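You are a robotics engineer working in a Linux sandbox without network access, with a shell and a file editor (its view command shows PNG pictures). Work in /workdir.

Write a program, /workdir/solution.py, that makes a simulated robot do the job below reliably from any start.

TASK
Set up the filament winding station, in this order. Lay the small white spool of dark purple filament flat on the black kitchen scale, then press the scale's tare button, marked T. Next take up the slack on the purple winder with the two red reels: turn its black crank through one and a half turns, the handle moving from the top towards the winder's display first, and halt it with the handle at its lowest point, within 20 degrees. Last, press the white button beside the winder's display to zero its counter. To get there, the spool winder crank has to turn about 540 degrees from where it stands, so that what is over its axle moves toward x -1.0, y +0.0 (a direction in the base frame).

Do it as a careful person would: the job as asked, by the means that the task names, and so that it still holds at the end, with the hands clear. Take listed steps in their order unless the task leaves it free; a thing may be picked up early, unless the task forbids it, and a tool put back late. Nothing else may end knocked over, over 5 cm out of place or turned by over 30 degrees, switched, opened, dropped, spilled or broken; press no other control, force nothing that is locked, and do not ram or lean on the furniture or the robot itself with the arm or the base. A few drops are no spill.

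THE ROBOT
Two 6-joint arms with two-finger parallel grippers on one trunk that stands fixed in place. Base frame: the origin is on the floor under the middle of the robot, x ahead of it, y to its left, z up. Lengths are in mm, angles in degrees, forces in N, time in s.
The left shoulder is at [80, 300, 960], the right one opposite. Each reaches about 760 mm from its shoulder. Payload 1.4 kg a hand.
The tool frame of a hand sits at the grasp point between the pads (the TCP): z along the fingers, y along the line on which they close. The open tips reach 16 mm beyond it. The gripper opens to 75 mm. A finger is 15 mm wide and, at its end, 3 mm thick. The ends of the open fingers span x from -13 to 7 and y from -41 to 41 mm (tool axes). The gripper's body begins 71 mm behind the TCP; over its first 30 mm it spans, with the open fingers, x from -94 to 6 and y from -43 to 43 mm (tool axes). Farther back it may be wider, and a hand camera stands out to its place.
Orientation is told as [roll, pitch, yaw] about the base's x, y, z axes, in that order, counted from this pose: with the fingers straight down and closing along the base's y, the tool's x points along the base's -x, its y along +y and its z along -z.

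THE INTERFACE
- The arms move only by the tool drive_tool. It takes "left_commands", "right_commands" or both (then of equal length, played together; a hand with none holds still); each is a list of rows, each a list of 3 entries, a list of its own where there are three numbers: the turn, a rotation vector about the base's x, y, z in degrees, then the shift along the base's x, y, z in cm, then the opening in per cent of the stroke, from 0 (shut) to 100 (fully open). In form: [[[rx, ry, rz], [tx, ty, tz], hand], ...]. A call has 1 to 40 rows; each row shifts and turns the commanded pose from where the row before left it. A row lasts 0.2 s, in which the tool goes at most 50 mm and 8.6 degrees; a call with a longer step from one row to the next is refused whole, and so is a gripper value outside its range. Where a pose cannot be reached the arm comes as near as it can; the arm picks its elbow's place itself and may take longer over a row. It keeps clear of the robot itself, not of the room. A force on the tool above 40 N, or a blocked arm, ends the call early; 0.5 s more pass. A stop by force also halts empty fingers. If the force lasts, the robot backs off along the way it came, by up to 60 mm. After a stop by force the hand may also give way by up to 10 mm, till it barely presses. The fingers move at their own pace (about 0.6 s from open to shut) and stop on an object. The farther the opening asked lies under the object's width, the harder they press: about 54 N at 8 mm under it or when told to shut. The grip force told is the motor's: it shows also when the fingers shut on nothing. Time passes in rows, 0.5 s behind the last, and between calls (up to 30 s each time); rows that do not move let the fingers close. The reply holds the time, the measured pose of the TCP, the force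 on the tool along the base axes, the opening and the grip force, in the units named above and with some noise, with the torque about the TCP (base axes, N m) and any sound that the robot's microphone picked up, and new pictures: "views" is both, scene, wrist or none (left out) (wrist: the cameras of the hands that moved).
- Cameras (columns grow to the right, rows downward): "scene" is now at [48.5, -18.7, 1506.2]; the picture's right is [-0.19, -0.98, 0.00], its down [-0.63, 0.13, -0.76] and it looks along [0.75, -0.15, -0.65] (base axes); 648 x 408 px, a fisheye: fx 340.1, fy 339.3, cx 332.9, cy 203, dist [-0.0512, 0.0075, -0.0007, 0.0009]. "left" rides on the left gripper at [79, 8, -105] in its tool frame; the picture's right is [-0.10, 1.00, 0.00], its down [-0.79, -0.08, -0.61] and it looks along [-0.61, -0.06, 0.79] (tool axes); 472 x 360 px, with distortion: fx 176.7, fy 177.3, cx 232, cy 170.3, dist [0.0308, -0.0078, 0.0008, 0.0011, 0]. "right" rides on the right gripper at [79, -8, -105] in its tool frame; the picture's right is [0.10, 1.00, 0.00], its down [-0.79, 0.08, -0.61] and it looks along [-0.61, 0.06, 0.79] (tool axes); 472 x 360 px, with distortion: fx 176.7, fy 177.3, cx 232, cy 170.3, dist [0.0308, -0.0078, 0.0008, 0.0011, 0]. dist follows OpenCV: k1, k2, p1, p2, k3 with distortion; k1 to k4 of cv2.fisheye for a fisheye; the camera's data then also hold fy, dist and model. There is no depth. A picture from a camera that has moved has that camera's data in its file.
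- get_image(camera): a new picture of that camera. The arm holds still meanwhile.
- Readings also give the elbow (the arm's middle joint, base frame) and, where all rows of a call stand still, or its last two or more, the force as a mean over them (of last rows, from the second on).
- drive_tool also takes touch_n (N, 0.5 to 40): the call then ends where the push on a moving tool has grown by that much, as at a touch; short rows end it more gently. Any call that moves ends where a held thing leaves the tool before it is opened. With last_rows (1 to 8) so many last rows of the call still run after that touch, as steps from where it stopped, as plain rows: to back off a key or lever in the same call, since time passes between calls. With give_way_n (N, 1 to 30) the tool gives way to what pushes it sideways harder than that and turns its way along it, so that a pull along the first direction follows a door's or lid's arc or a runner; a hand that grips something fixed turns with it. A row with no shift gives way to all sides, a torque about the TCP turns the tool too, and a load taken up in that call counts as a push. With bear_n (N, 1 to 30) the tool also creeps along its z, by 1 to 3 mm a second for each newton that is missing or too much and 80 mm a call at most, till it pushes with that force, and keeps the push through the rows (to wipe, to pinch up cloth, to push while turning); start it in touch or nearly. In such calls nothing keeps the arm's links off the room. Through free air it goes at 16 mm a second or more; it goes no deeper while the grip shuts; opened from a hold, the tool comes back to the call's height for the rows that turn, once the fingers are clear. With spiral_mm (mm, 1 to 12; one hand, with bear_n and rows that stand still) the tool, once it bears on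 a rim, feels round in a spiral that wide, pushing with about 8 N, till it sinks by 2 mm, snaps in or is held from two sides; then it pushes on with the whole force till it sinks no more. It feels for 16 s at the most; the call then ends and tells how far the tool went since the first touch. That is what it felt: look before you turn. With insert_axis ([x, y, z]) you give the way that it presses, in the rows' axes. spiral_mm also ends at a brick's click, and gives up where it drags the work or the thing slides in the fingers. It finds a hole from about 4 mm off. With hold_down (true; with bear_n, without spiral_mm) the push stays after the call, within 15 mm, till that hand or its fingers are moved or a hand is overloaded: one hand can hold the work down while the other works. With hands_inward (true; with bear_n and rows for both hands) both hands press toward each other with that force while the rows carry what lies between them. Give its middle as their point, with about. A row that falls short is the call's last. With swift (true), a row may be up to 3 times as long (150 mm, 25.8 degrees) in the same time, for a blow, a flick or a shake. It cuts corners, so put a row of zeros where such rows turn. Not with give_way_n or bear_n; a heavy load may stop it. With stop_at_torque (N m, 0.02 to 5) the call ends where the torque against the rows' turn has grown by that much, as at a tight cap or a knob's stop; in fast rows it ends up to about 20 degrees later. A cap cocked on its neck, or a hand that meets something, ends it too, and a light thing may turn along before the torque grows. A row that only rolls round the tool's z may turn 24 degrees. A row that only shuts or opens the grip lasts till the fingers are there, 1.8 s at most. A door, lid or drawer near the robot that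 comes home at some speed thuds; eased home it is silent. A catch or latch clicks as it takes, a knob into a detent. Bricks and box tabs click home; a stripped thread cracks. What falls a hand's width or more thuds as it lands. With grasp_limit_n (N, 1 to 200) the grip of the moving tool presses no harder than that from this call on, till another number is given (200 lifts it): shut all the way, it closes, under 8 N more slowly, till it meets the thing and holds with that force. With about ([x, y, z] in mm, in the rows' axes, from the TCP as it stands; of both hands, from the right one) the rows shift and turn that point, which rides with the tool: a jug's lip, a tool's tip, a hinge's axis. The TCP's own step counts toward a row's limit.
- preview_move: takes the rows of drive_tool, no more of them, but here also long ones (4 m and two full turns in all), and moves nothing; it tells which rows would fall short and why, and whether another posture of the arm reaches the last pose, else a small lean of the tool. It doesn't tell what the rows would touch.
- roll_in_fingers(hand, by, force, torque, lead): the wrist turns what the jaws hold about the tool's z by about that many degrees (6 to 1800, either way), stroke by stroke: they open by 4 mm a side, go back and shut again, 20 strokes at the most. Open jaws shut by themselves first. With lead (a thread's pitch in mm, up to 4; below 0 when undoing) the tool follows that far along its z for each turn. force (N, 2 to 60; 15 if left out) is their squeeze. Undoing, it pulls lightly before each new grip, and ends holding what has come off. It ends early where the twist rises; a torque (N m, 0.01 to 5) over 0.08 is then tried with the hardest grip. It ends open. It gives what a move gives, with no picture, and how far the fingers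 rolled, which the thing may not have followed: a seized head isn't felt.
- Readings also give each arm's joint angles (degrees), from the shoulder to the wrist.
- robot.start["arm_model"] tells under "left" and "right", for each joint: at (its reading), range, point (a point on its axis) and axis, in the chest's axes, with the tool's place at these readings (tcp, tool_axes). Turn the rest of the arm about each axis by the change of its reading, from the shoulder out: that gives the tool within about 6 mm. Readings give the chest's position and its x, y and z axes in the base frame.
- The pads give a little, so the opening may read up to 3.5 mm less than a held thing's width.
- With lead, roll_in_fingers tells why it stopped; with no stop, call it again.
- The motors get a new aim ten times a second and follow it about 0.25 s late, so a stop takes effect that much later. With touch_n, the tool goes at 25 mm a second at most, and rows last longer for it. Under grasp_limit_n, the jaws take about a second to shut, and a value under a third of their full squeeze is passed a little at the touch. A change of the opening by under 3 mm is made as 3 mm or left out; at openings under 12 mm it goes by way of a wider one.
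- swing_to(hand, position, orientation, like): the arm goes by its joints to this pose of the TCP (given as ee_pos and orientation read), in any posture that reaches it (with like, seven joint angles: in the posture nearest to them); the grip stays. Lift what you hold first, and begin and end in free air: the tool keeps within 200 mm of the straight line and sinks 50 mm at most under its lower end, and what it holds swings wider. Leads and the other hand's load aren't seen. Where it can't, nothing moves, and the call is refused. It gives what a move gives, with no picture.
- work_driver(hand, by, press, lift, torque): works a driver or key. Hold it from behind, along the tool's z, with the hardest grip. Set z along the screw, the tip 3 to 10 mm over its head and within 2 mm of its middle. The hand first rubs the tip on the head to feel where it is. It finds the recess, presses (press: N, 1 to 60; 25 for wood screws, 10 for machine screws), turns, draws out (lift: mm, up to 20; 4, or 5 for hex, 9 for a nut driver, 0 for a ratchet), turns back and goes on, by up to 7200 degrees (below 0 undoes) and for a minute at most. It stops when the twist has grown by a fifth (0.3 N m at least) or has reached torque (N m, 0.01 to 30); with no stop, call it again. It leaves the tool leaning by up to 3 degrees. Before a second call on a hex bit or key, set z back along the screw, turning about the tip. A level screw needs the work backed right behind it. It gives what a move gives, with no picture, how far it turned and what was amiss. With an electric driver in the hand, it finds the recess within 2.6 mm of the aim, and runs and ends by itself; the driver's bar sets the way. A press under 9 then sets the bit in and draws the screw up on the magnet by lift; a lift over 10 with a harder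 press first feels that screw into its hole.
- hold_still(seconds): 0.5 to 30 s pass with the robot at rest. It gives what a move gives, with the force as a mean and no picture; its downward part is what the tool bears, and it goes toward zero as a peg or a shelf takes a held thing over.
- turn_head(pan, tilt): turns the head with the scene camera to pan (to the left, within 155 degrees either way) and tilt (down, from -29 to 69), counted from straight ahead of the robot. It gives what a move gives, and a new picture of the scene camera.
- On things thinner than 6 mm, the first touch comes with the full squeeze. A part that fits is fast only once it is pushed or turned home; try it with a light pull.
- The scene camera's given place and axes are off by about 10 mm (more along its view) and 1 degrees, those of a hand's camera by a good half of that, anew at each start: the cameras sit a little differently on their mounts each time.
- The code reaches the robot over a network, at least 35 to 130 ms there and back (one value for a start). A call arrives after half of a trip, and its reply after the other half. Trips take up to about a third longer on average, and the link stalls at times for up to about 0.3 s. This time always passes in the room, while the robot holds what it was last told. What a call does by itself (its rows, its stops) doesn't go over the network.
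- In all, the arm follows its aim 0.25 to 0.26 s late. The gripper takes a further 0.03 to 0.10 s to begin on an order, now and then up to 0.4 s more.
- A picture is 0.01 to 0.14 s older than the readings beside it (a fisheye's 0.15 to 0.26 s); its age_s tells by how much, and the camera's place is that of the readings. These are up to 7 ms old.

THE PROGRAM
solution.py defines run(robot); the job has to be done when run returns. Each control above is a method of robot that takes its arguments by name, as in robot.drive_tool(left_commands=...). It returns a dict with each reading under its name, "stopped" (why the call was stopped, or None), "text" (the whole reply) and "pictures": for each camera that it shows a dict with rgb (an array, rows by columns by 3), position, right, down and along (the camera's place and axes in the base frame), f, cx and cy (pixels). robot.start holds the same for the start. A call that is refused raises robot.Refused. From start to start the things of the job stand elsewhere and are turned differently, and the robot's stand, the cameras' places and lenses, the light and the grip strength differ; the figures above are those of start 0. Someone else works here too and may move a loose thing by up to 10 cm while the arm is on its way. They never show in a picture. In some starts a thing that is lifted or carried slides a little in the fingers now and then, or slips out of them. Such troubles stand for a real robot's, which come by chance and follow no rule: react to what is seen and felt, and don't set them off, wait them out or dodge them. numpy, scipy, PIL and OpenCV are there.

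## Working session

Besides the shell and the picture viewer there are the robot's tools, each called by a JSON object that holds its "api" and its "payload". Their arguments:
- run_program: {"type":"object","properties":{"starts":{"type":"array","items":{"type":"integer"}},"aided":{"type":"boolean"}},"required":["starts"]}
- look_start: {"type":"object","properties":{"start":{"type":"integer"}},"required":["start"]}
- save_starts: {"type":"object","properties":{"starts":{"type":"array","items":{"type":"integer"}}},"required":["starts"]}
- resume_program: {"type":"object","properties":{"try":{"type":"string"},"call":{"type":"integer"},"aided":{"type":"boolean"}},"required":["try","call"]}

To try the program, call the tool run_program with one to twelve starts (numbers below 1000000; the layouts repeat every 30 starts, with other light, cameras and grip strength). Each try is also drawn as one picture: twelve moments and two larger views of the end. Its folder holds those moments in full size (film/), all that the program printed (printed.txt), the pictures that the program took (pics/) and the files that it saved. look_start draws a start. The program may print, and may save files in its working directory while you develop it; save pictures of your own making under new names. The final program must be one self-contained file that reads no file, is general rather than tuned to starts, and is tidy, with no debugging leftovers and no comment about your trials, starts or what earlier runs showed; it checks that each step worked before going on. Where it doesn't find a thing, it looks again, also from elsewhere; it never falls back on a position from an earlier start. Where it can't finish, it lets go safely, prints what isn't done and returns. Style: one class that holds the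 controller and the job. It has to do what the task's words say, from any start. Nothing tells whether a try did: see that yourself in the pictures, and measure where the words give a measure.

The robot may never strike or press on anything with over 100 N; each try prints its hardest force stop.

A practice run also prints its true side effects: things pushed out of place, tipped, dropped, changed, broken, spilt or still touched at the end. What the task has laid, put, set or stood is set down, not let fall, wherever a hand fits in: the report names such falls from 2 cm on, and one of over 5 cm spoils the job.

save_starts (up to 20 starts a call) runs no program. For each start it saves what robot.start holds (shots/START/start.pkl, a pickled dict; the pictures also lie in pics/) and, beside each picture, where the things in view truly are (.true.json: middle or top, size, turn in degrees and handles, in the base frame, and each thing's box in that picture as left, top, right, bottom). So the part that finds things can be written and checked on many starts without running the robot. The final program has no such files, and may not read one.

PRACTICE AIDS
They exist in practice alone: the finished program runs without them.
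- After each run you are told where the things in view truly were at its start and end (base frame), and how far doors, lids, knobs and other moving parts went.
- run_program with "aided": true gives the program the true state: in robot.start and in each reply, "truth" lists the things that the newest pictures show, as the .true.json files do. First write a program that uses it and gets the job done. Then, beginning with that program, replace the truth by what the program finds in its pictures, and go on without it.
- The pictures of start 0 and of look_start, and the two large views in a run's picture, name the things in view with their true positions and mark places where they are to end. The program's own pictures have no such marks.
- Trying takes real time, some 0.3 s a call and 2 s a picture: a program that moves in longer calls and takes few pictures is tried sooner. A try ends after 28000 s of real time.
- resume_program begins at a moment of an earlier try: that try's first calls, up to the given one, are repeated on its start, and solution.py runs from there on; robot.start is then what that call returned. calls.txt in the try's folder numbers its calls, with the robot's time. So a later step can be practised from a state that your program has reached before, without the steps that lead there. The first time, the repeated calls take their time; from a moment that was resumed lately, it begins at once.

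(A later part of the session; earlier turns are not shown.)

```bash
cd /workdir; sed -n 1,420p dev/job.py
```

```text
"""Sets up the filament winding station: spool on the scale, tare, crank, zero.

Things are found by fitting the outlines of their parts to pictures: roughly with the
head camera, then exactly with the camera of the hand that is about to touch them.
Lengths are in mm, angles in degrees and forces in N.
"""
from contextlib import suppress

import cv2
import numpy as np
from numpy.linalg import norm
from scipy.optimize import lsq_linear
from scipy.spatial.transform import Rotation
from scipy.stats import qmc

AHEAD, LEFT, UP = np.eye(3)
RED, GREEN, BLUE = np.eye(3)
GREY = np.ones(3) / 3
DOWN = np.diag([-1.0, 1.0, -1.0])
SIDE = {'left': 1, 'right': -1}

JOINTS = [0, 1, 3, 4, 5, 6]
STIFFNESS = np.array([80.0, 80.0, 80.0, 10.0, 10.0, 10.0])  # N m per radian
FRICTION = np.array([0.2, 0.65, 0.6, 0.45, 0.37, 0.3])  # lag of a moving joint
ELBOW_LIMIT, ELBOW_BENT = 32, 46  # readings of a straighter arm are far from true
FINGERTIP = np.array([6.0, 0.0, 16.0])  # lowest point of the leaning, shut fingers

BENCH_HEIGHT = 860
SPOOL_HEIGHT, SPOOL_WEIGHT = 42, 3.1
SPOOL_GRIP = np.array([0.0, 47.0, -9.0])  # between hole and rim, from the top's middle
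CARRY_HEIGHT = 16  # over the pan: low, in case the spool slips out
FLAT_TILT, FLATTEST_TILT = 53, 58  # the hand's camera stays clear of the scale, of the bench
DRAW_NEARER = np.array([-70.0, -35.0, 0.0])  # new place of a far spool, from the grip
TARE_BUTTON = np.array([-104.0, -55.0, 3.0])  # from the middle of the pan
CRANK_AXLE = np.array([148.0, -25.0, 86.0])  # from the top of the zero button
CRANK_RADIUS, CRANK_GOAL = 70, 540
HANDLE_GRIP, HANDLE_DEPTH = -52, 10  # along the axle; into the fingers


def rot(axes, angles):
    return Rotation.from_euler(axes, angles, degrees=True).as_matrix()


def spin(vector):
    return Rotation.from_rotvec(vector, degrees=True).as_matrix()


def turn_between(a, b):
    return Rotation.from_matrix(b @ a.T).as_rotvec(degrees=True)


def lean(a, b):
    """The shortest turn that takes the direction a to the direction b."""
    return Rotation.align_vectors([b], [a])[0].as_matrix()


def pointing(tilt, heading=0):
    """Fingers closing level, tilted forward from straight down."""
    return rot('yz', [-tilt, heading]) @ DOWN


def slab(xs, ys, zs, corner=0):
    arc = np.radians(np.linspace(0, 90, 5))
    return np.array([(x - sx * corner * (1 - np.cos(a)), y - sy * corner * (1 - np.sin(a)), z)
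                     for x, sx in zip(xs, (-1, 1)) for y, sy in zip(ys, (-1, 1))
                     for a in arc for z in zs])


def disc(radius, zs):
    return np.array([(radius * np.cos(a), radius * np.sin(a), z)
                     for a in np.radians(np.arange(0, 360, 7.5)) for z in zs])


def wheel(radius, ys):
    return disc(radius, ys)[:, [0, 2, 1]]


def finger(side, gap):
    """A finger as its own hand's camera sees it, in tool axes."""
    outline = [(1, 2.2), (0, 0.3), (-5, -0.5), (-17, -0.5), (-17, 16.2), (0, 4)]
    return np.array([(4 + 0.79 * a, side * (gap / 2 + y), 13.5 + 0.613 * a) for a, y in outline])


def handle_place(angle):
    return rot('y', -angle) @ UP * CRANK_RADIUS


def handle(angle):
    return [(wheel(10.5, (0, -74)) + handle_place(angle), -GREY)]


# A shape is a list of convex parts, nearest first: their corners, and the colour in which
# they are lighter than what surrounds them (negative: darker; None: it only hides others).
SPOOL = [(disc(26, [0]), -GREY), (disc(70, (0, -3)), (GREEN + BLUE) / 2),
         (disc(62, (-3, -39)), -GREEN), (disc(70, (-39, -42)), BLUE)]
SCALE_DISPLAY = slab((-117, -91.5), (-30.5, 30.5), [0])
SCALE = [(disc(72, (0, 44)), None), (SCALE_DISPLAY, GREEN),
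         (slab((-128, 92), (-85, 85), (-1.5, -5), 19), -RED)]
COUNTER_DISPLAY = slab((-9, 9), (33, 94), [-7.4])
COUNTER = [(disc(9.2, (0, -6.7)), GREEN), (COUNTER_DISPLAY, GREEN),
           (slab((-16.5, 15.3), (-24.2, 114.6), (-10.3, -41.2), 3), -GREEN)]
SUPPORT = np.vstack([slab((-58.3, 58.3), (16, 25), [-115]), slab((-14.2, 14.2), (16, 25), [17.4])])
WINDER = [(wheel(12, (-10.5, 13)), -GREY), (SUPPORT, -GREEN), (SUPPORT + 238 * AHEAD, -GREEN),
          *[(corners - CRANK_AXLE, colour) for corners, colour in COUNTER]]


def project(pic, points):
    d = points - pic['position']
    x, y, z = d @ pic['right'], d @ pic['down'], d @ pic['along']
    k = pic['dist']
    if pic['model'] == 'fisheye':
        r = np.hypot(x, y) + 1e-9
        t = np.arctan2(r, z)
        s = t * np.polyval([k[3], k[2], k[1], k[0], 1], t * t) / r
        u, v = x * s, y * s
    else:
        z = np.maximum(z, np.hypot(x, y) / 2 + 1e-9)
        x, y = x / z, y / z
        r2 = x * x + y * y
        s = np.polyval([k[4], k[1], k[0], 1], r2)
        u = x * s + 2 * k[2] * x * y + k[3] * (r2 + 2 * x * x)
        v = y * s + 2 * k[3] * x * y + k[2] * (r2 + 2 * y * y)
    return np.stack([pic['f'] * u + pic['cx'], pic['fy'] * v + pic['cy']], -1).astype(np.float32)


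def moved(pic, turn, old, new):
    """The picture with its camera turned about the point old, which goes to new."""
    axes = {name: turn @ pic[name] for name in ('right', 'down', 'along')}
    return {**pic, **axes, 'position': turn @ (pic['position'] - old) + new}


def smooth(pic, sigma):
    image = cv2.GaussianBlur(pic['rgb'].astype(np.float32), (0, 0), sigma)
    if 'hidden' in pic:
        image[pic['hidden']] = np.nan
    return image


def sample(image, pixels):
    return cv2.remap(image, pixels.astype(np.float32), None, cv2.INTER_LINEAR,
                     borderValue=(np.nan,) * 3)


def contrast(image, pixels, normals, colours, gap):
    inner, outer = sample(image, pixels + gap * normals), sample(image, pixels - gap * normals)
    return ((inner - outer) / (inner + outer + 20) * colours).sum(-1)


def outline(pic, shape, p, R, count):
    """About count short pieces of the shape's visible outline, and their colours."""
    hulls = []
    for corners, colour in shape:
        d = corners @ R.T + p - pic['position']
        flat = np.c_[d @ pic['right'], d @ pic['down']] / np.maximum(d @ pic['along'], 10)[:, None]
        rim = corners[cv2.convexHull(flat.astype(np.float32), returnPoints=False)[:, 0]]
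        hulls.append((rim, project(pic, rim @ R.T + p), colour))
    step = max(2, sum(cv2.arcLength(uv, True) for _, uv, c in hulls if c is not None) / count)
    pieces, colours = [], []
    for k, (rim, uv, colour) in enumerate(hulls):
        if colour is None:
            continue
        sides = np.roll(rim, -1, 0) - rim
        run = np.r_[0, np.cumsum(norm(np.roll(uv, -1, 0) - uv, axis=1))]
        places = np.interp(np.arange(step / 2, run[-1], step), run, np.arange(len(run)))
        side = sides[places.astype(int)]
        points = rim[places.astype(int)] + side * (places % 1)[:, None]
        for point, way, pixel in zip(points, side, project(pic, points @ R.T + p).tolist()):
            if all(cv2.pointPolygonTest(h, pixel, True) < -1.5 for _, h, _ in hulls[:k]):
                pieces.append((point, point + way / norm(way)))
                colours.append(colour)
    return np.reshape(pieces, (-1, 2, 3)), np.reshape(colours, (-1, 3))


def edges(pic, pieces, p, R, changes):
    """Pixels and inward normals of the pieces, for each small change of the pose."""
    turns = (R @ spin(changes[:, 3:])).transpose(0, 2, 1)
    uv = project(pic, pieces.reshape(-1, 3) @ turns + (p + changes[:, None, :3]))
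    way = uv[:, 1::2] - uv[:, ::2]
    return uv[:, ::2], way[..., ::-1] * [-1, 1] / (norm(way, axis=-1, keepdims=True) + 1e-9)


def edge_offsets(image, pixels, normals, colours, reach):
    """How far along each normal the picture's edge lies, and how clear it is (nan: not in view)."""
    ts = np.arange(-reach - 1.5, reach + 1.6, 0.5)
    line = sample(image, pixels + ts[:, None, None] * normals)
    c, ts = ((line[4:] - line[:-4]) / (2 * line.mean(0) + 20) * colours).sum(-1), ts[2:-2]
    peak = (c[1:-1] >= c[:-2]) & (c[1:-1] > c[2:])
    merit = peak * np.tanh(c[1:-1] / 0.12) * np.exp(-(ts[1:-1, None] / reach) ** 2)
    k = merit.argmax(0) + 1
    before, top, after = (c[k + j, np.arange(len(k))] for j in (-1, 0, 1))
    offsets = ts[k] + np.clip((after - before) / (2 * top - before - after + 1e-9), -1, 1) / 4
    return np.nan_to_num(offsets), (merit.max(0) > 0) * np.tanh(top / 0.06) ** 2


def refine(pic, image, shape, p, R, spread, change):
    """Pulls the outline onto the picture's edges; also gives the share that fits."""
    for k, reach in enumerate((8, 8, 6, 6, 4, 4, 3, 3, 2, 2)):
        if k % 4 == 0:
            pieces, colours = outline(pic, shape, p + change[:3], R @ spin(change[3:]), 200)
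            if len(pieces) < 10:
                return change, 0
        uv, n = edges(pic, pieces, p, R, change + np.vstack([np.zeros(6), 0.1 * np.eye(6)]))
        slope = ((uv[1:] - uv[0]) * n[0]).sum(-1).T / 0.1
        offsets, clear = edge_offsets(image, uv[0], n[0], colours, reach)
        seen, clear, step = np.isfinite(clear).sum(), np.nan_to_num(clear), np.zeros(6)
        for _ in range(3):
            weights = clear / (1 + (4 * (offsets - slope @ step) / reach) ** 2) * (1.5 / reach) ** 2
            step = np.linalg.solve(slope.T * weights @ slope + np.diag(4 / spread ** 2),
                                   slope.T * weights @ offsets - 4 * change / spread ** 2)
        change = change + step
    fitting = clear @ np.exp(-(offsets - slope @ step) ** 2 / 2)
    return change, fitting / max(seen, 0.6 * len(pieces))


def match(pic, shape, p, R, spread, tries=4096):
    """The shape's pose within spread (shift, then turn) of p and R, and the share that fits."""
    spread = np.array(spread, float)
    pieces, colours = outline(pic, shape, p, R, 90)
    if len(pieces) < 10:
        return p, R, 0
    changes = (2 * qmc.Sobol(6, seed=0).random(tries) - 1) * spread
    uv, normals = edges(pic, pieces, p, R, changes)
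    scores = np.nansum(np.tanh(contrast(smooth(pic, 2.5), uv, normals, colours, 3.2) / 0.12), 1)
    image, fits = smooth(pic, 0.6), []
    for _ in range(8):
        k = scores.argmax()
        scores[norm(uv - uv[k], axis=-1).mean(1) < 4] -= 1000
        fits.append(refine(pic, image, shape, p, R, spread, changes[k]))
    change, share = max(fits, key=lambda fit: fit[1])
    return p + change[:3], R @ spin(change[3:]), share


def shows_zero(pic, display, p, R, column):
    """Whether the digit around that column, of 120 across the display, is a nought."""
    (x0, y0, z), (x1, y1, _) = display.min(0), display.max(0)
    x, y = np.meshgrid(np.linspace(x1, x0, 40), np.linspace(y1, y0, 120), indexing='ij')
    pixels = project(pic, np.dstack([x, y, np.full_like(x, z)]) @ R.T + p)
    digit = np.nan_to_num(sample(pic['rgb'].astype(np.float32), pixels))[:, column - 16:column + 17, 1]
    v, u = np.mgrid[-13:14, -12:13]
    ring = -np.exp(-9 * (np.hypot(u / 7.5, v / 11.5) - 1) ** 2).astype(np.float32)
    return cv2.matchTemplate(digit, ring, cv2.TM_CCOEFF_NORMED).max() > 0.77


class Station:
    """The controller of the soft arms, their sight, and the job."""

    def __init__(self, robot):
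        self.robot, self.now = robot, robot.start
        self.arm, self.aim, self.camera = {}, {}, {}
        self.opening = dict.fromkeys(SIDE, 100)
        self.load = dict.fromkeys(SIDE, 0.0)
        self.sag = {hand: np.zeros(6) for hand in SIDE}
        self.way = {hand: np.zeros(6) for hand in SIDE}
        self.skew = {hand: np.eye(3) for hand in SIDE}
        self.mount = {hand: np.zeros(3) for hand in SIDE}
        self.album = {hand: [] for hand in SIDE}
        self.pan = self.scale_axes = self.button = self.axle = self.winder_axes = None
        self.angle = 0
        chest, axes = np.array(self.now['chest position']), np.array(self.now['chest axes'])
        for hand in SIDE:
            model = robot.start['arm_model'][hand]
            arm = {key: np.array(model[key])[JOINTS] for key in ('at', 'range', 'point', 'axis')}
            arm['point'] = arm['point'] @ axes + chest
            arm['axis'] = arm['axis'] @ axes / norm(arm['axis'], axis=1)[:, None]
            arm['tcp'] = model['tcp'] @ axes + chest
            arm['frame'] = Rotation.from_matrix((model['tool_axes'] @ axes).T).as_matrix()
            arm['range'] = arm['range'] + np.array([1.0, -1.0])
            arm['range'][2, 0] = ELBOW_LIMIT
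            self.arm[hand] = arm
            p, R = self.aim[hand] = self.reading(hand)
            self.camera[hand] = moved(robot.start['pictures'][hand], R.T, p, 0)

    # The arms

    def reading(self, hand):
        return np.array(self.now[hand + '_ee_pos']), rot('xyz', self.now[hand + '_orientation']) @ DOWN

    def pose(self, hand):
        """The reading, less the error of its orientation that the hand's camera has shown."""
        p, R = self.reading(hand)
        return p, self.skew[hand].T @ R

    def gap(self, hand):
        return self.now[hand + '_finger_gap']

    def forward(self, hand, q):
        arm = self.arm[hand]
        R, shift, points, axes = np.eye(3), np.zeros(3), [], []
        for point, axis, turn in zip(arm['point'], arm['axis'],
                                     spin(arm['axis'] * (q - arm['at'])[:, None])):
            points.append(R @ point + shift)
            axes.append(R @ axis)
            shift = shift + R @ (point - turn @ point)
            R = R @ turn
        p = R @ arm['tcp'] + shift
        return p, R @ arm['frame'], np.c_[np.cross(axes, p - np.array(points)), axes].T

    def inverse(self, hand, p, R, q):
        """The joint angles near q that come closest to the pose, and how far they miss it."""
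        weights, limits = np.array([1, 1, 2, 200, 200, 200]), self.arm[hand]['range'].T
        q = np.clip(q, *limits)
        for _ in range(40):
            at, frame, jacobian = self.forward(hand, q)
            miss = weights * np.r_[p - at, np.radians(turn_between(frame, self.skew[hand] @ R))]
            damped = np.vstack([np.radians(jacobian) * weights[:, None], 0.1 * np.eye(6)])
            step = lsq_linear(damped, np.r_[miss, np.zeros(6)], np.clip(limits - q, -15, 15), 'bvls').x
            q = q + step
            if norm(step) < 0.02:
                break
        return q, norm(miss)

    def joints(self, hand):
        return self.inverse(hand, *self.pose(hand), np.array(self.now[hand + '_joint angles'])[JOINTS])[0]

    def least_tilt(self, hand, p, least):
        """The least forward tilt at which the hand reaches p with the elbow well bent."""
        q = np.array([0.0, 40, 60, 40, 90, 0])
        for tilt in range(least, FLATTEST_TILT):
            q, miss = self.inverse(hand, p, pointing(tilt), q)
            if miss < 1 and q[2] > ELBOW_BENT:
                return tilt
        return FLATTEST_TILT

    def drive(self, hand, postures, rest=0):
        """Commands these joint angles in turn; False if the arm was stopped."""
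        (p0, R0), rows = self.aim[hand], []
        for q in postures:
            p, R, _ = self.forward(hand, np.clip(q, *self.arm[hand]['range'].T))
            turn, shift = turn_between(R0, R), p - p0
            n = int(max(norm(shift) / 48, norm(turn) / 8.3)) + 1
            rows += [[(turn / n).tolist(), (shift / n / 10).tolist(), self.opening[hand]]] * n
            p0, R0 = p, R
        rows += [[[0, 0, 0], [0, 0, 0], self.opening[hand]]] * rest
        for i in range(0, len(rows), 40):
            self.now = self.robot.drive_tool(**{hand + '_commands': rows[i:i + 40]})
            if self.now['stopped'] or 'out of reach' in self.now['text']:
                self.aim[hand] = self.reading(hand)
                return not self.now['stopped']
        self.aim[hand] = p0, R0
        return True

    def follow(self, hand, poses, pushes=None):
        """Leads the soft joints by their friction, their sag and what they bear or push.

        Without pushes the hand is taken to be in free air, and the sag is learnt.
        """
        q = start = self.joints(hand)
        way, postures = self.way[hand], []
        for i, (p, R) in enumerate(poses):
            last, q = q, self.inverse(hand, p, R, q)[0]
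            way = np.clip(way + (q - last) / 0.1, -1, 1)
            force = self.load[hand] * UP + (0 if pushes is None else pushes[i])
            flex = np.degrees(force @ self.forward(hand, q)[2][:3] / 1000 / STIFFNESS)
            postures.append(q + FRICTION * way + flex + self.sag[hand])
        free = self.drive(hand, postures)
        got = self.joints(hand)
        self.way[hand] = np.where(np.abs(got - start) > 0.12, way, self.way[hand])
        if free and pushes is None:
            self.sag[hand] = np.clip(self.sag[hand] + 0.5 * np.clip(q - got, -1, 1), -3, 3)
        return free

    def line(self, hand, p, R, step):
        p0, R0 = self.pose(hand)
        turn = turn_between(R0, R)
        n = int(max(1, norm(p - p0) / step, norm(turn) / 6)) + 1
        return [(p0 + (p - p0) * s, spin(turn * s) @ R0) for s in np.arange(1, n + 1) / n]

    def move(self, hand, p, R, step=25, within=np.inf):
        """Goes straight through free air."""
        for _ in range(3):
            if not self.follow(hand, self.line(hand, p, R, step)):
                raise RuntimeError(f'the {hand} arm was stopped: {self.now["stopped"]}')
            if norm(self.pose(hand)[0] - p) < within:
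                break

    def ease(self, hand, p, R, step=6):
        """Goes straight and slowly to where the hand may touch something."""
        poses = self.line(hand, p, R, step)
        return self.follow(hand, poses, np.zeros((len(poses), 3)))

    def fingers(self, hand, opening):
        if opening != self.opening[hand]:
            self.opening[hand] = opening
            self.drive(hand, [], rest=5)

    def withdraw(self, hand, back, rise):
        """Opens the hand and draws it back along its fingers and up."""
        self.load[hand] = 0
        self.fingers(hand, 100)
        p, R = self.pose(hand)
        self.ease(hand, p - R[:, 2] * back + UP * rise, R, 10)

    def park(self, hand):
        """Lifts the empty hand and takes it back out of the head camera's view."""
        side, (p, R) = SIDE[hand], self.pose(hand)
        rest = np.array([320.0, 500 * side, 985])
        if norm(p - rest) > 30:
            if p[2] < 960:
                self.move(hand, p + (975 - p[2]) * (UP - 0.4 * AHEAD), R)
            if p[0] > 450:
                self.move(hand, np.array([430, p[1], 1000]), pointing(30))
            self.opening[hand] = 100
            self.move(hand, rest, pointing(5, 37 * side))

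    # Sight

    def survey(self, shape, height, name):
        """Finds a thing of about that height on the bench with the head camera."""
        for hand in SIDE:
            self.park(hand)
        spread = (220, 450, 20, 10, 10, 0.1) if shape is SPOOL else (220, 450, 8, 0.1, 0.1, 25)
        for pan, tilt in ((0, 45), (20, 42), (-20, 42), (0, 55)):
            pic = self.robot.turn_head(pan=pan, tilt=tilt)['pictures']['scene']
            middle = rot('z', pan) @ [650, 0, BENCH_HEIGHT + height]
            p, R, share = match(pic, shape, middle, np.eye(3), spread, 16384)
            if share > 0.5:
                return p, R
        raise RuntimeError(f'the {name} is nowhere to be seen')

    def picture(self, hand):
```

```bash
cd /workdir; sed -n 420,700p dev/job.py
```

```text
    def picture(self, hand):
        """A picture of the hand's camera, placed by the fingertips that it shows."""
        pic = self.robot.get_image(camera=hand)['pictures'][hand]
        camera = self.camera[hand]
        if self.gap(hand) > 73:
            self.album[hand].append(pic['rgb'])
            tips = [(finger(side, 75), -GREY) for side in (1, -1)]
            mean = {**camera, 'rgb': np.mean(self.album[hand], 0)}
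            shift, _, share = match(mean, tips, np.zeros(3), np.eye(3), (12, 12, 12, 0.1, 0.1, 0.1), 512)
            if share > 0.35:
                self.mount[hand] = shift
        hidden = np.zeros(pic['rgb'].shape[:2], np.uint8)
        for side in (1, -1):
            tip = project(camera, finger(side, self.gap(hand)) + self.mount[hand])
            tip[3:5] += 3 * (tip[3:5] - tip[0])
            cv2.fillConvexPoly(hidden, tip.round().astype(np.int32), 1)
        p, R = self.pose(hand)
        pic = moved(pic, self.skew[hand].T, p, p - R @ self.mount[hand])
        return {**pic, 'hand': hand, 'hidden': cv2.dilate(hidden, np.ones((5, 5))) > 0}

    def find(self, pic, shape, p, R, shift, turn, least=0.47):
        """The thing's pose in a hand's picture, or None if it is not near where it should be."""
        p, R, share = match(pic, shape, p, R, np.r_[np.ones(3) * shift, np.ones(3) * turn])
        return (p, R) if share > least else None

    def align(self, pic, shape, p, R, shift, turn):
        """Finds a thing whose orientation R is known, and corrects the hand's by it.

        Gives the thing's place and the corrected picture, or None.
        """
        found = self.find(pic, shape, p, R, shift, turn)
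        if found is None:
            return None
        hand, error = pic['hand'], found[1] @ R.T
        tcp = self.pose(hand)[0]
        self.skew[hand] = self.skew[hand] @ error
        return tcp + error.T @ (found[0] - tcp), moved(pic, error.T, tcp, tcp)

    def view(self, hand, place, R, shape, p, axes, name):
        """Looks at a thing from that place, if need be from others near it, and aligns to it."""
        self.opening[hand] = 100
        for shift in ([0, 0, 0], [-25, 20, 10], [-25, -20, 25]):
            self.move(hand, place + shift, R)
            found = self.align(self.picture(hand), shape, p, axes, 35, 7)
            if found:
                return found
        raise RuntimeError(f'the {name} is not where it was seen')

    def view_scale(self):
        self.pan, pic = self.view('left', self.pan + [-135, -35, 105], pointing(30),
                                  SCALE, self.pan, self.scale_axes, 'scale')
        return pic

    def view_counter(self):
        self.button, pic = self.view('right', self.button + [-25, 15, 85], pointing(42),
                                     COUNTER, self.button, self.winder_axes, 'counter')
        return pic

    def view_crank(self):
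        """Looks at the crank from the side and measures its angle."""
        axes, shape = self.winder_axes, handle(self.angle)
        self.axle, pic = self.view('right', self.axle + axes @ [-150, -150, 65], axes @ pointing(50, 45),
                                   shape + WINDER, self.axle, axes, 'winder')
        _, R, share = match(pic, shape, self.axle, axes, (1, 1, 1, 0.1, 60, 0.1), 256)
        if share < 0.4:
            raise RuntimeError("the crank's handle is not to be seen")
        self.angle -= turn_between(np.eye(3), axes.T @ R)[1]

    def see_spool(self, top, R, shift, turn, least=0.47):
        """The middle of the spool's top and its axes, from where the left hand is."""
        found = self.find(self.picture('left'), SPOOL, top, R, shift, (turn, turn, 0.1), least)
        if found is None:
            raise RuntimeError('the spool is not where it was')
        return found[0], lean(UP, found[1] @ UP)

    # The spool

    def grip_spool(self, top):
        """Takes the spool between hole and rim; gives the tilt that the reach called for."""
        hand, look = 'left', top + [-110, 35, 85]
        over_pan = self.pan + SPOOL_GRIP + UP * (SPOOL_HEIGHT + CARRY_HEIGHT)
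        least = min(FLAT_TILT, 5 + self.least_tilt(hand, over_pan, 37))
        self.move(hand, look, pointing(self.least_tilt(hand, look, 32)))
        top, slope = self.see_spool(top, np.eye(3), 40, 12)
        for _ in range(3):
            grip = top + slope @ SPOOL_GRIP
            tilt = self.least_tilt(hand, grip, least)
            self.move(hand, grip + [-15, 0, 48], pointing(tilt))
            before, (top, slope) = top, self.see_spool(top, slope, 18, 4)
            if norm(top - before) < 15:
                break
        grip = top + slope @ SPOOL_GRIP + UP * 0.3 * max(0, tilt - 45)
        R = lean(LEFT, slope @ LEFT) @ pointing(tilt)
        self.move(hand, grip + [-6, 0, 28], R, 10)
        self.ease(hand, grip, R)
        if norm(self.pose(hand)[0] - grip) > 14:
            raise RuntimeError('the fingers did not get down beside the spool')
        self.fingers(hand, 0)
        if not 40 < self.gap(hand) < 60:
            raise RuntimeError('the fingers missed the spool')
        self.load[hand] = SPOOL_WEIGHT
        return tilt

    def held_spool(self):
        """Where the spool's top is from the TCP once it is level, and the hand's axes then."""
        p, R = self.pose('left')
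        top, slope = self.see_spool(p - SPOOL_GRIP, np.eye(3), 18, 14, 0.38)
        return slope.T @ (top - p), slope.T @ R

    def carry_spool(self, goal):
        """Lifts the spool, carries it low and level, and sets it down with its top at goal."""
        hand, height = 'left', self.pan[2] + SPOOL_HEIGHT + CARRY_HEIGHT
        p, R = self.pose(hand)
        self.move(hand, p + (height + SPOOL_GRIP[2] - p[2]) * (UP - 0.3 * AHEAD), R, 8)
        offset, R = self.held_spool()
        self.move(hand, np.r_[self.pose(hand)[0][:2], height - offset[2]] - 8 * AHEAD, R, 8, 6)
        offset, R = self.held_spool()
        self.move(hand, np.r_[goal[:2], height] - offset, R, 15)
        offset, R = self.held_spool()
        self.set_down(goal - offset, R)

    def set_down(self, p, R):
        """Lowers the spool and hands its weight over before the fingers open."""
        hand = 'left'
        self.ease(hand, p, R, 5)
        self.load[hand] = 0
        self.follow(hand, [(p - 2 * UP, R)] * 3, np.outer((0.6, 0.3, 0), SPOOL_WEIGHT * UP))
        self.withdraw(hand, 40, 35)

    def lay_spool(self):
        self.pan, self.scale_axes = self.survey(SCALE, 18, 'scale')
        top = self.survey(SPOOL, SPOOL_HEIGHT, 'spool')[0]
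        for _ in range(4):
            pic = self.view_scale()
            goal = self.pan + UP * SPOOL_HEIGHT
            found = self.find(pic, SPOOL, goal, np.eye(3), 30, (8, 8, 0.1))
            if found and (np.abs(found[0] - goal) < (18, 15, 6)).all():
                return
            if self.grip_spool(top) > FLAT_TILT:
                goal = np.r_[self.pose('left')[0][:2], BENCH_HEIGHT + SPOOL_HEIGHT] + DRAW_NEARER
            self.carry_spool(goal)
            top = goal
        raise RuntimeError('the spool is not on the pan')

    # The buttons

    def press(self, hand, shape, origin, axes, button, tilt):
        """Presses the button of a thing with the shut fingers; True if it clicked."""
        R = pointing(tilt)
        self.fingers(hand, 0)
        self.move(hand, origin + axes @ button + UP * 32 - R @ FINGERTIP, R)
        found = self.align(self.picture(hand), shape, origin, axes, 12, 3)
        if found is None:
            return False
        target = found[0] + axes @ button - R @ FINGERTIP
        self.move(hand, target + UP * 12, R, 8)
        self.ease(hand, target - UP * 2, R, 4)
        clicked = 'click' in self.now['text']
        for force in (2, 4, 6, 8, 10):
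            done = clicked
            free = self.follow(hand, [(target - UP * 2, R)] * 2, [-force * UP] * 2)
            clicked |= 'click' in self.now['text']
            if done or not free:
                break
        self.follow(hand, [(target, R)] * 2, np.outer((0.5, 0), -force * UP))
        self.ease(hand, target + UP * 35, R, 12)
        return clicked

    def tare(self):
        """Done when the display shows nought, or after two clicks if it cannot be read."""
        clicks = 0
        for _ in range(4):
            clicks += self.press('left', SCALE, self.pan, self.scale_axes, TARE_BUTTON, 32)
            pic = self.view_scale()
            if clicks > 1 or shows_zero(pic, SCALE_DISPLAY, self.pan, self.scale_axes, 41):
                return
        raise RuntimeError('the tare button does not answer')

    def zero(self):
        """Done when the display shows nought, or after two clicks if it cannot be read."""
        clicks = 0
        self.view_counter()
        for _ in range(4):
            clicks += self.press('right', COUNTER, self.button, self.winder_axes, np.zeros(3), 42)
            pic = self.view_counter()
            if clicks > 1 or shows_zero(pic, COUNTER_DISPLAY, self.button, self.winder_axes, 53):
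                return
        raise RuntimeError('the zero button does not answer')

    # The crank

    def crank_pose(self, angle, tilt, back=0):
        """The hand on the handle, its fingers closing across it and its camera off the stand."""
        R = self.winder_axes @ rot('zxy', [-90, 22, -tilt]) @ DOWN
        p = self.axle + self.winder_axes @ (handle_place(angle) + HANDLE_GRIP * LEFT)
        return p + R[:, 2] * (HANDLE_DEPTH - back), R

    def held_angle(self, near):
        p, R = self.pose('right')
        x, _, z = (p - R[:, 2] * HANDLE_DEPTH - self.axle) @ self.winder_axes
        return near + (np.degrees(np.arctan2(-x, z)) - near + 180) % 360 - 180

    def stroke(self):
        """How far the next stroke turns, and the hand's tilt at its beginning."""
        span = np.clip(CRANK_GOAL - self.angle, -38, 38)
        middle = np.radians(self.angle + span / 2)
        return span, 76 - 15 * np.sin(middle) + 8 * np.cos(middle) - span / 2

    def turn_crank(self):
        """Turns the crank to its goal in strokes, in each of which the hand turns with it."""
        hand, axes, force = 'right', self.winder_axes, 1.5
        tilt = self.stroke()[1]
        self.move(hand, *self.crank_pose(self.angle, tilt, 110))
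        self.move(hand, *self.crank_pose(self.angle, tilt, 55))
        found = self.align(self.picture(hand), handle(self.angle) + WINDER[:2], self.axle, axes, 14, 3)
        if found:
            self.axle = found[0]
        self.move(hand, *self.crank_pose(self.angle, tilt), 12, 4)
        for _ in range(24):
            angle, (span, first) = self.angle, self.stroke()
            if first != tilt:
                self.follow(hand, [self.crank_pose(angle, t) for t in np.linspace(tilt, first, 8)[1:]])
            self.fingers(hand, 0)
            if not 15 < self.gap(hand) < 30:
                break
            turns = np.linspace(0, span, 7)[1:]
            pushes = [axes @ handle_place(angle + t + 90) * np.sign(span) * force / CRANK_RADIUS
                      for t in turns]
            free = self.follow(hand, [self.crank_pose(angle + t, first + t) for t in turns], pushes)
            self.angle, tilt = self.held_angle(angle + span), first + span
            force = np.clip(force + 0.06 * (angle + span - self.angle) * np.sign(span), 0, 6)
            self.opening[hand] = 70
            self.follow(hand, [self.pose(hand)] * 2, np.zeros((2, 3)))
            if not free or abs(CRANK_GOAL - self.angle) < 4:
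                break
        self.withdraw(hand, 90, 10)

    def wind(self):
        self.button, self.winder_axes = self.survey(COUNTER, 44, 'winder')
        self.axle = self.button + self.winder_axes @ CRANK_AXLE
        for _ in range(5):
            self.view_crank()
            if abs(CRANK_GOAL - self.angle) < 9:
                return
            self.turn_crank()
        raise RuntimeError(f'the crank stands at {self.angle:.0f} degrees')

    # The job

    def let_go(self):
        """Sets down what is still held and draws back a hand that is among the things."""
        if self.load['left'] and self.gap('left') > 30:
            p, R = self.pose('left')
            self.set_down(np.r_[p[:2], BENCH_HEIGHT + SPOOL_HEIGHT + SPOOL_GRIP[2]], R)
        for hand, back, rise in (('left', 40, 35), ('right', 90, 10)):
            if self.pose(hand)[0][0] > 470:
                self.withdraw(hand, back, rise)

    def work(self):
        steps = [('lay the spool on the scale', self.lay_spool), ('tare the scale', self.tare),
                 ('turn the crank', self.wind), ('zero the counter', self.zero)]
        troubles = 0
        while steps and troubles < 10:
            try:
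                steps[0][1]()
                print('Done:', steps.pop(0)[0])
            except (RuntimeError, self.robot.Refused) as trouble:
                print(f'Could not {steps[0][0]} yet: {trouble}')
                troubles += 1
                self.let_go()
        if steps:
            print('Not done:', '; '.join(name for name, _ in steps))
        for hand in SIDE:
            with suppress(RuntimeError, self.robot.Refused):
                self.park(hand)


def run(robot):
    Station(robot).work()
```

```bash
cd /workdir; for d in runs/013_*; do echo "== $d"; grep -E "ZERO|##|>>|FIT (SPOOL|SCALE)" $d/debug.txt | cut -c1-170 | head -40; done | head -150
```

```text
== runs/013_start60
  5   FIT SCALE lay_spool/survey q=0.94 [624.1 292.  874.2] d [-25.9 292.   -3.8] r [-0.   0.   0.1]
  6   FIT SPOOL lay_spool/survey q=0.92 [638.1  99.6 894.7] d [-11.9  99.6  -7.3] r [ 0.7  1.1 -0. ]
  8   FIT SCALE lay_spool/view_scale q=0.85 [637.4 303.9 874.2] d [13.3 11.9  0. ] r [-0.9  1.   2. ]
  8   FIT SPOOL lay_spool q=0.28 [640.  287.1 953.8] d [ -1.  -13.2  34.1] r [-0.7 -4.5  0. ]
 10   FIT SPOOL lay_spool/grip_spool q=0.78 [653.8 107.1 904.4] d [15.7  7.5  9.6] r [ 0.2 -0.3  0. ]
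 12   FIT SPOOL lay_spool/grip_spool q=0.73 [653.4 109.4 902.8] d [-0.4  2.3 -1.6] r [-0.7 -0.4 -0. ]
 17   FIT SPOOL lay_spool/carry_spool/held_spool q=0.87 [642.3 114.  934.6] d [-0.7  3.7  4. ] r [ 0.1 -0.4 -0. ]
 19   FIT SPOOL lay_spool/carry_spool/held_spool q=0.87 [634.6 114.6 931.6] d [-0.7  3.4  4. ] r [ 0.3  0.2 -0. ]
 21   FIT SPOOL lay_spool/carry_spool/held_spool q=0.89 [642.1 302.5 940.7] d [-0.6  3.2  3.9] r [ 0.3 -0.5 -0. ]
 27   FIT SCALE lay_spool/view_scale q=0.93 [640.7 299.5 878.1] d [-0.3 -0.7  0.4] r [ 0.  -0.1  0. ]
 27   FIT SPOOL lay_spool q=0.89 [640.9 299.8 921.7] d [0.4 0.4 1.9] r [-0.5  0.3 -0. ]
   ## Done: lay the spool on the scale
 30   FIT SCALE tare/press q=0.60 [635.9 299.2 877.2] d [-4.6 -0.3 -0.6] r [ 0.2 -0.3 -0.3]
   >> heard: click
 38   FIT SCALE tare/view_scale q=0.93 [640.2 301.9 876.8] d [-0.3  2.4 -1. ] r [-0.3  0.2  0.4]
   ZERO True
   ## Done: tare the scale
   ## Done: turn the crank
   >> heard: click
   ZERO True
   ## Done: zero the counter
== runs/013_start62
  5   FIT SCALE lay_spool/survey q=0.94 [647.8 259.6 882.3] d [ -2.2 259.6   4.3] r [ 0.  -0.  -0.2]
  6   FIT SPOOL lay_spool/survey q=0.88 [548.4  33.4 913.9] d [-101.6   33.4   11.9] r [-0.1 -0.7 -0. ]
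  8   FIT SCALE lay_spool/view_scale q=0.94 [636.  255.1 872.4] d [-11.8  -4.5  -9.9] r [0.2 2.1 2.4]
  8   FIT SPOOL lay_spool q=0.29 [644.5 245.9 957.2] d [ 3.3 -3.6 38.4] r [-0.9 -6.1 -0. ]
 10   FIT SPOOL lay_spool/grip_spool q=0.83 [552.   31.4 904.9] d [ 3.6 -2.  -9. ] r [ 0.1 -1.   0. ]
 12   FIT SPOOL lay_spool/grip_spool q=0.79 [551.1  31.1 902.9] d [-0.9 -0.3 -2. ] r [-0.6  0.1 -0. ]
 17   FIT SPOOL lay_spool/carry_spool/held_spool q=0.85 [544.3  36.6 932. ] d [ 0.9  2.8 -4. ] r [ 0.2 -1.2 -0. ]
 19   FIT SPOOL lay_spool/carry_spool/held_spool q=0.82 [532.1  38.3 930.2] d [-0.4  3.6 -5. ] r [0.8 0.7 0. ]
 21   FIT SPOOL lay_spool/carry_spool/held_spool q=0.83 [642.7 251.6 940.9] d [ 0.6  2.8 -3.4] r [ 0.2 -0.8 -0. ]
 27   FIT SCALE lay_spool/view_scale q=0.95 [640.7 250.4 877.4] d [-0.5  0.9  0.6] r [0.2 0.  0.1]
 27   FIT SPOOL lay_spool q=0.92 [641.5 249.  920.9] d [ 0.6 -0.8  1.5] r [-0.3 -0.6 -0. ]
   ## Done: lay the spool on the scale
 30   FIT SCALE tare/press q=0.95 [641.  250.2 877.4] d [ 0.1  0.5 -0. ] r [-0.1 -0.1  0.2]
   >> heard: click
 38   FIT SCALE tare/view_scale q=0.95 [641.7 251.7 877.4] d [0.8 2.  0. ] r [-0.   0.   0.1]
   ZERO True
   ## Done: tare the scale
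   ## Done: turn the crank
   >> heard: click
   ZERO True
   ## Done: zero the counter
== runs/013_start63
  5   FIT SCALE lay_spool/survey q=0.96 [657.7 319.4 875.4] d [  7.7 319.4  -2.6] r [-0.  -0.   1.2]
  6   FIT SPOOL lay_spool/survey q=0.87 [584.4  83.4 900.1] d [-65.6  83.4  -1.9] r [-0. -0.  0.]
  8   FIT SCALE lay_spool/view_scale q=0.92 [636.5 295.2 872.5] d [-21.2 -24.2  -2.9] r [-0.6  2.5 -3.4]
  8   FIT SPOOL lay_spool q=0.33 [636.8 297.7 955. ] d [-3.5 -5.4 35.4] r [-0.3 -4.3  0. ]
 10   FIT SPOOL lay_spool/grip_spool q=0.75 [562.7  72.3 902.2] d [-21.8 -11.1   2.1] r [ 0.3  0.1 -0. ]
 12   FIT SPOOL lay_spool/grip_spool q=0.74 [564.2  73.  900.4] d [ 1.6  0.7 -1.7] r [ 0.5 -0.2 -0. ]
 17   FIT SPOOL lay_spool/carry_spool/held_spool q=0.77 [551.8  74.3 930.1] d [-2.3  0.9 -2.2] r [ 1.8 -1.   0. ]
 19   FIT SPOOL lay_spool/carry_spool/held_spool q=0.77 [543.6  75.3 933.6] d [-2.1  1.  -1.2] r [0.4 0.1 0. ]
 21   FIT SPOOL lay_spool/carry_spool/held_spool q=0.78 [642.8 304.6 939.2] d [-1.3  0.8 -2.5] r [ 0.9 -3.9 -0. ]
 27   FIT SCALE lay_spool/view_scale q=0.96 [639.1 303.3 878.4] d [-1.2  0.2  0.8] r [-0.1  0.1  0. ]
 27   FIT SPOOL lay_spool q=0.86 [641.8 305.  921.7] d [2.6 1.7 1. ] r [ 0.1 -0.6  0. ]
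   ## Done: lay the spool on the scale
 30   FIT SCALE tare/press q=0.95 [638.9 303.5 877.8] d [-0.3  0.2 -0.9] r [0.3 0.1 0.2]
   >> heard: click
 37   FIT SCALE tare/view_scale q=0.96 [639.8 304.7 878.5] d [ 0.6  1.3 -0.2] r [-0.3 -0.1 -0. ]
   ZERO True
   ## Done: tare the scale
   ## Done: turn the crank
   >> heard: click, click
   ZERO True
   ## Done: zero the counter
== runs/013_start64
  5   FIT SCALE lay_spool/survey q=0.92 [699.4 297.6 874. ] d [ 49.4 297.6  -4. ] r [-0.   0.   0.4]
  6   FIT SPOOL lay_spool/survey q=0.87 [638.1  89.4 897.3] d [-11.9  89.4  -4.7] r [ 0.2 -0.5  0. ]
  8   FIT SCALE lay_spool/view_scale q=0.96 [690.3 297.8 884.8] d [-9.2  0.2 10.8] r [ 0.3 -0.7 -1.5]
  8   FIT SPOOL lay_spool q=0.27 [691.9 293.2 957. ] d [ 3.6 -7.2 31.9] r [-0.7 -5.6  0. ]
 10   FIT SPOOL lay_spool/grip_spool q=0.79 [622.5  89.1 907.9] d [-15.6  -0.3  10.6] r [-0.4 -0.2  0. ]
 12   FIT SPOOL lay_spool/grip_spool q=0.81 [622.4  91.  907.8] d [-0.1  1.9 -0.1] r [ 0.1 -0.2  0. ]
 17   FIT SPOOL lay_spool/carry_spool/held_spool q=0.79 [613.4  97.7 935. ] d [-0.5  2.9 -2.4] r [0.8 0.1 0. ]
 19   FIT SPOOL lay_spool/carry_spool/held_spool q=0.79 [605.5  98.  938.7] d [-0.8  2.8 -2.3] r [0.3 0.1 0. ]
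 21   FIT SPOOL lay_spool/carry_spool/held_spool q=0.76 [688.5 302.2 947.5] d [-0.7  3.1 -2.1] r [ 0.3 -0.6  0. ]
 27   FIT SCALE lay_spool/view_scale q=0.94 [688.5 300.7 882.8] d [ 0.3  0.3 -0.4] r [ 0.  -0.1  0.2]
 27   FIT SPOOL lay_spool q=0.89 [688.5 299.6 926.1] d [ 0.1 -0.6  1.5] r [-0.2 -0.6 -0. ]
   ## Done: lay the spool on the scale
 30   FIT SCALE tare/press q=0.96 [687.5 299.1 880.6] d [-1.  -1.1 -2. ] r [0.1 0.1 0.2]
   >> heard: click
 38   FIT SCALE tare/view_scale q=0.95 [688.9 300.8 882.6] d [ 0.5  0.7 -0. ] r [-0.2 -0.1 -0.1]
   ZERO True
   ## Done: tare the scale
   ## Done: turn the crank
   >> heard: click, click
   ZERO True
   ## Done: zero the counter
== runs/013_start67
  5   FIT SCALE lay_spool/survey q=0.96 [634.5 266.2 882.2] d [-15.5 266.2   4.2] r [ 0.  -0.   0.5]
  6   FIT SPOOL lay_spool/survey q=0.89 [524.7  83.7 914.3] d [-125.3   83.7   12.3] r [ 0.8 -0.3 -0. ]
  8   FIT SCALE lay_spool/view_scale q=0.89 [645.  242.  893.4] d [ 10.5 -24.2  11.2] r [-3.4 -2.9 -0.2]
  8   FIT SPOOL lay_spool q=0.33 [636.9 242.7 960.1] d [-3.1 -5.7 31. ] r [-0.5 -5.9  0. ]
 10   FIT SPOOL lay_spool/grip_spool q=0.89 [529.6  63.6 913.3] d [  4.9 -20.1  -1. ] r [-1.4  0.4 -0. ]
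 12   FIT SPOOL lay_spool/grip_spool q=0.83 [530.8  67.9 914.9] d [1.2 4.3 1.6] r [ 0.3 -0.6  0. ]
 17   FIT SPOOL lay_spool/carry_spool/held_spool q=0.86 [520.7  72.6 943.9] d [-1.9  3.6  1.2] r [-0.4 -0.2  0. ]
 19   FIT SPOOL lay_spool/carry_spool/held_spool q=0.87 [510.8  74.6 941.3] d [-1.6  2.9  0.8] r [0.4 0.4 0. ]
 21   FIT SPOOL lay_spool/carry_spool/held_spool q=0.86 [642.5 248.9 951. ] d [-1.8  3.3  1.1] r [ 0.3 -1.1  0. ]
 27   FIT SCALE lay_spool/view_scale q=0.93 [639.6 247.8 889. ] d [-0.4 -0.5  1.8] r [-0.1 -0.1  0. ]
 27   FIT SPOOL lay_spool q=0.90 [644.5 242.3 932.5] d [ 5.1 -5.6  1.7] r [-0.2 -0.6  0. ]
   ## Done: lay the spool on the scale
 30   FIT SCALE tare/press q=0.95 [638.8 248.  888.6] d [-0.7  0.1 -0.3] r [-0.1 -0.1  0.1]
   >> heard: click
 38   FIT SCALE tare/view_scale q=0.93 [639.5 250.5 889.5] d [0.  2.6 0.7] r [-0.1  0.1  0.1]
   ZERO True
   ## Done: tare the scale
   ## Done: turn the crank
   >> heard: click, click
   ZERO True
   ## Done: zero the counter
== runs/013_start69
  5   FIT SCALE lay_spool/survey q=0.97 [647.1 258.1 878.9] d [ -2.9 258.1   0.9] r [ 0.  -0.  -0.1]
  6   FIT SPOOL lay_spool/survey q=0.92 [623.4  39.5 902.5] d [-26.6  39.5   0.5] r [0.7 0.3 0. ]
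  8   FIT SCALE lay_spool/view_scale q=0.92 [636.5 248.8 873.1] d [-10.6  -9.3  -5.7] r [-3.2  1.1  1.7]
  8   FIT SPOOL lay_spool q=0.28 [639.9 246.9 954.4] d [ 0.4 -4.3 35.3] r [-0.  -3.5 -0. ]
 10   FIT SPOOL lay_spool/grip_spool q=0.82 [615.9  36.  902. ] d [-7.5 -3.5 -0.5] r [0.2 0.4 0. ]
 12   FIT SPOOL lay_spool/grip_spool q=0.76 [617.6  37.9 902.6] d [1.7 1.9 0.6] r [-0.5 -0.4  0. ]
 17   FIT SPOOL lay_spool/carry_spool/held_spool q=0.86 [603.9  41.4 933.5] d [-4.4  2.8  2.3] r [ 0.5 -0.2  0. ]
 19   FIT SPOOL lay_spool/carry_spool/held_spool q=0.87 [594.5  41.7 929.9] d [-4.5  2.9  2.3] r [0.5 0.7 0. ]
 21   FIT SPOOL lay_spool/carry_spool/held_spool q=0.89 [640.6 253.6 939.9] d [-4.3  3.2  2.7] r [ 0.3 -0.5  0. ]
 27   FIT SCALE lay_spool/view_scale q=0.87 [638.5 252.4 877.8] d [-1.   1.3  0.7] r [-0.   0.3  0.5]
 27   FIT SPOOL lay_spool q=0.89 [640.2 248.5 922.5] d [ 0.8 -2.8  2. ] r [-0.5 -0.6  0. ]
   ## Done: lay the spool on the scale
 30   FIT SCALE tare/press q=0.88 [639.4 250.5 878.2] d [ 0.  -0.9 -0.3] r [ 0.1 -0.1 -0.1]
   >> heard: click
 38   FIT SCALE tare/view_scale q=0.87 [639.6 252.5 878.2] d [ 0.2  1.1 -0.3] r [-0.1  0.1  0.2]
   ZERO True
   ## Done: tare the scale
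   ## Done: turn the crank
   >> heard: click
   ZERO True
   ## Done: zero the counter
== runs/013_start70
  5   FIT SCALE lay_spool/survey q=0.89 [634.8 301.3 873.5] d [-15.2 301.3  -4.5] r [-0. -0.  0.]
  6   FIT SPOOL lay_spool/survey q=0.91 [548.5 102.9 891.1] d [-101.5  102.9  -10.9] r [0.9 0.6 0. ]
  8   FIT SCALE lay_spool/view_scale q=0.93 [639.6 307.7 887.3] d [ 4.8  6.4 13.8] r [-1.4 -1.5  5. ]
  8   FIT SPOOL lay_spool q=0.30 [656.2 296.8 964.4] d [15.7 -1.  37.7] r [1.3 1.1 0. ]
 10   FIT SPOOL lay_spool/grip_spool q=0.81 [548.4  93.  913.4] d [-0.1 -9.9 22.3] r [-1.8 -0.6 -0. ]
 12   FIT SPOOL lay_spool/grip_spool q=0.74 [548.9  95.3 913.6] d [0.5 2.4 0.2] r [-0.8 -0.3  0. ]
 17   FIT SPOOL lay_spool/carry_spool/held_spool q=0.85 [537.3 101.6 942.5] d [0.1 3.5 3.4] r [-1.9 -0.7 -0. ]
 19   FIT SPOOL lay_spool/carry_spool/held_spool q=0.84 [531.5 102.5 943.1] d [0.3 3.3 1.5] r [ 0.2 -0.3 -0. ]
 21   FIT SPOOL lay_spool/carry_spool/held_spool q=0.86 [639.6 299.6 945.7] d [0.2 3.5 1.7] r [ 0.  -0.4 -0. ]
 27   FIT SCALE lay_spool/view_scale q=0.95 [641.2 296.9 885.5] d [ 0.8 -0.9  0.9] r [-0.1 -0.2  0.1]
 27   FIT SPOOL lay_spool q=0.91 [643.8 293.8 928.9] d [ 2.8 -3.2  1.7] r [-0.4 -0.2  0. ]
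   ## Done: lay the spool on the scale
 30   FIT SCALE tare/press q=0.96 [641.  296.5 884.4] d [ 0.1 -0.5 -0.7] r [-0.3 -0.1  0.2]
   >> heard: click
 38   FIT SCALE tare/view_scale q=0.96 [641.4 299.5 885.2] d [0.4 2.5 0.1] r [ 0.1  0.1 -0. ]
   ZERO True
   ## Done: tare the scale
```

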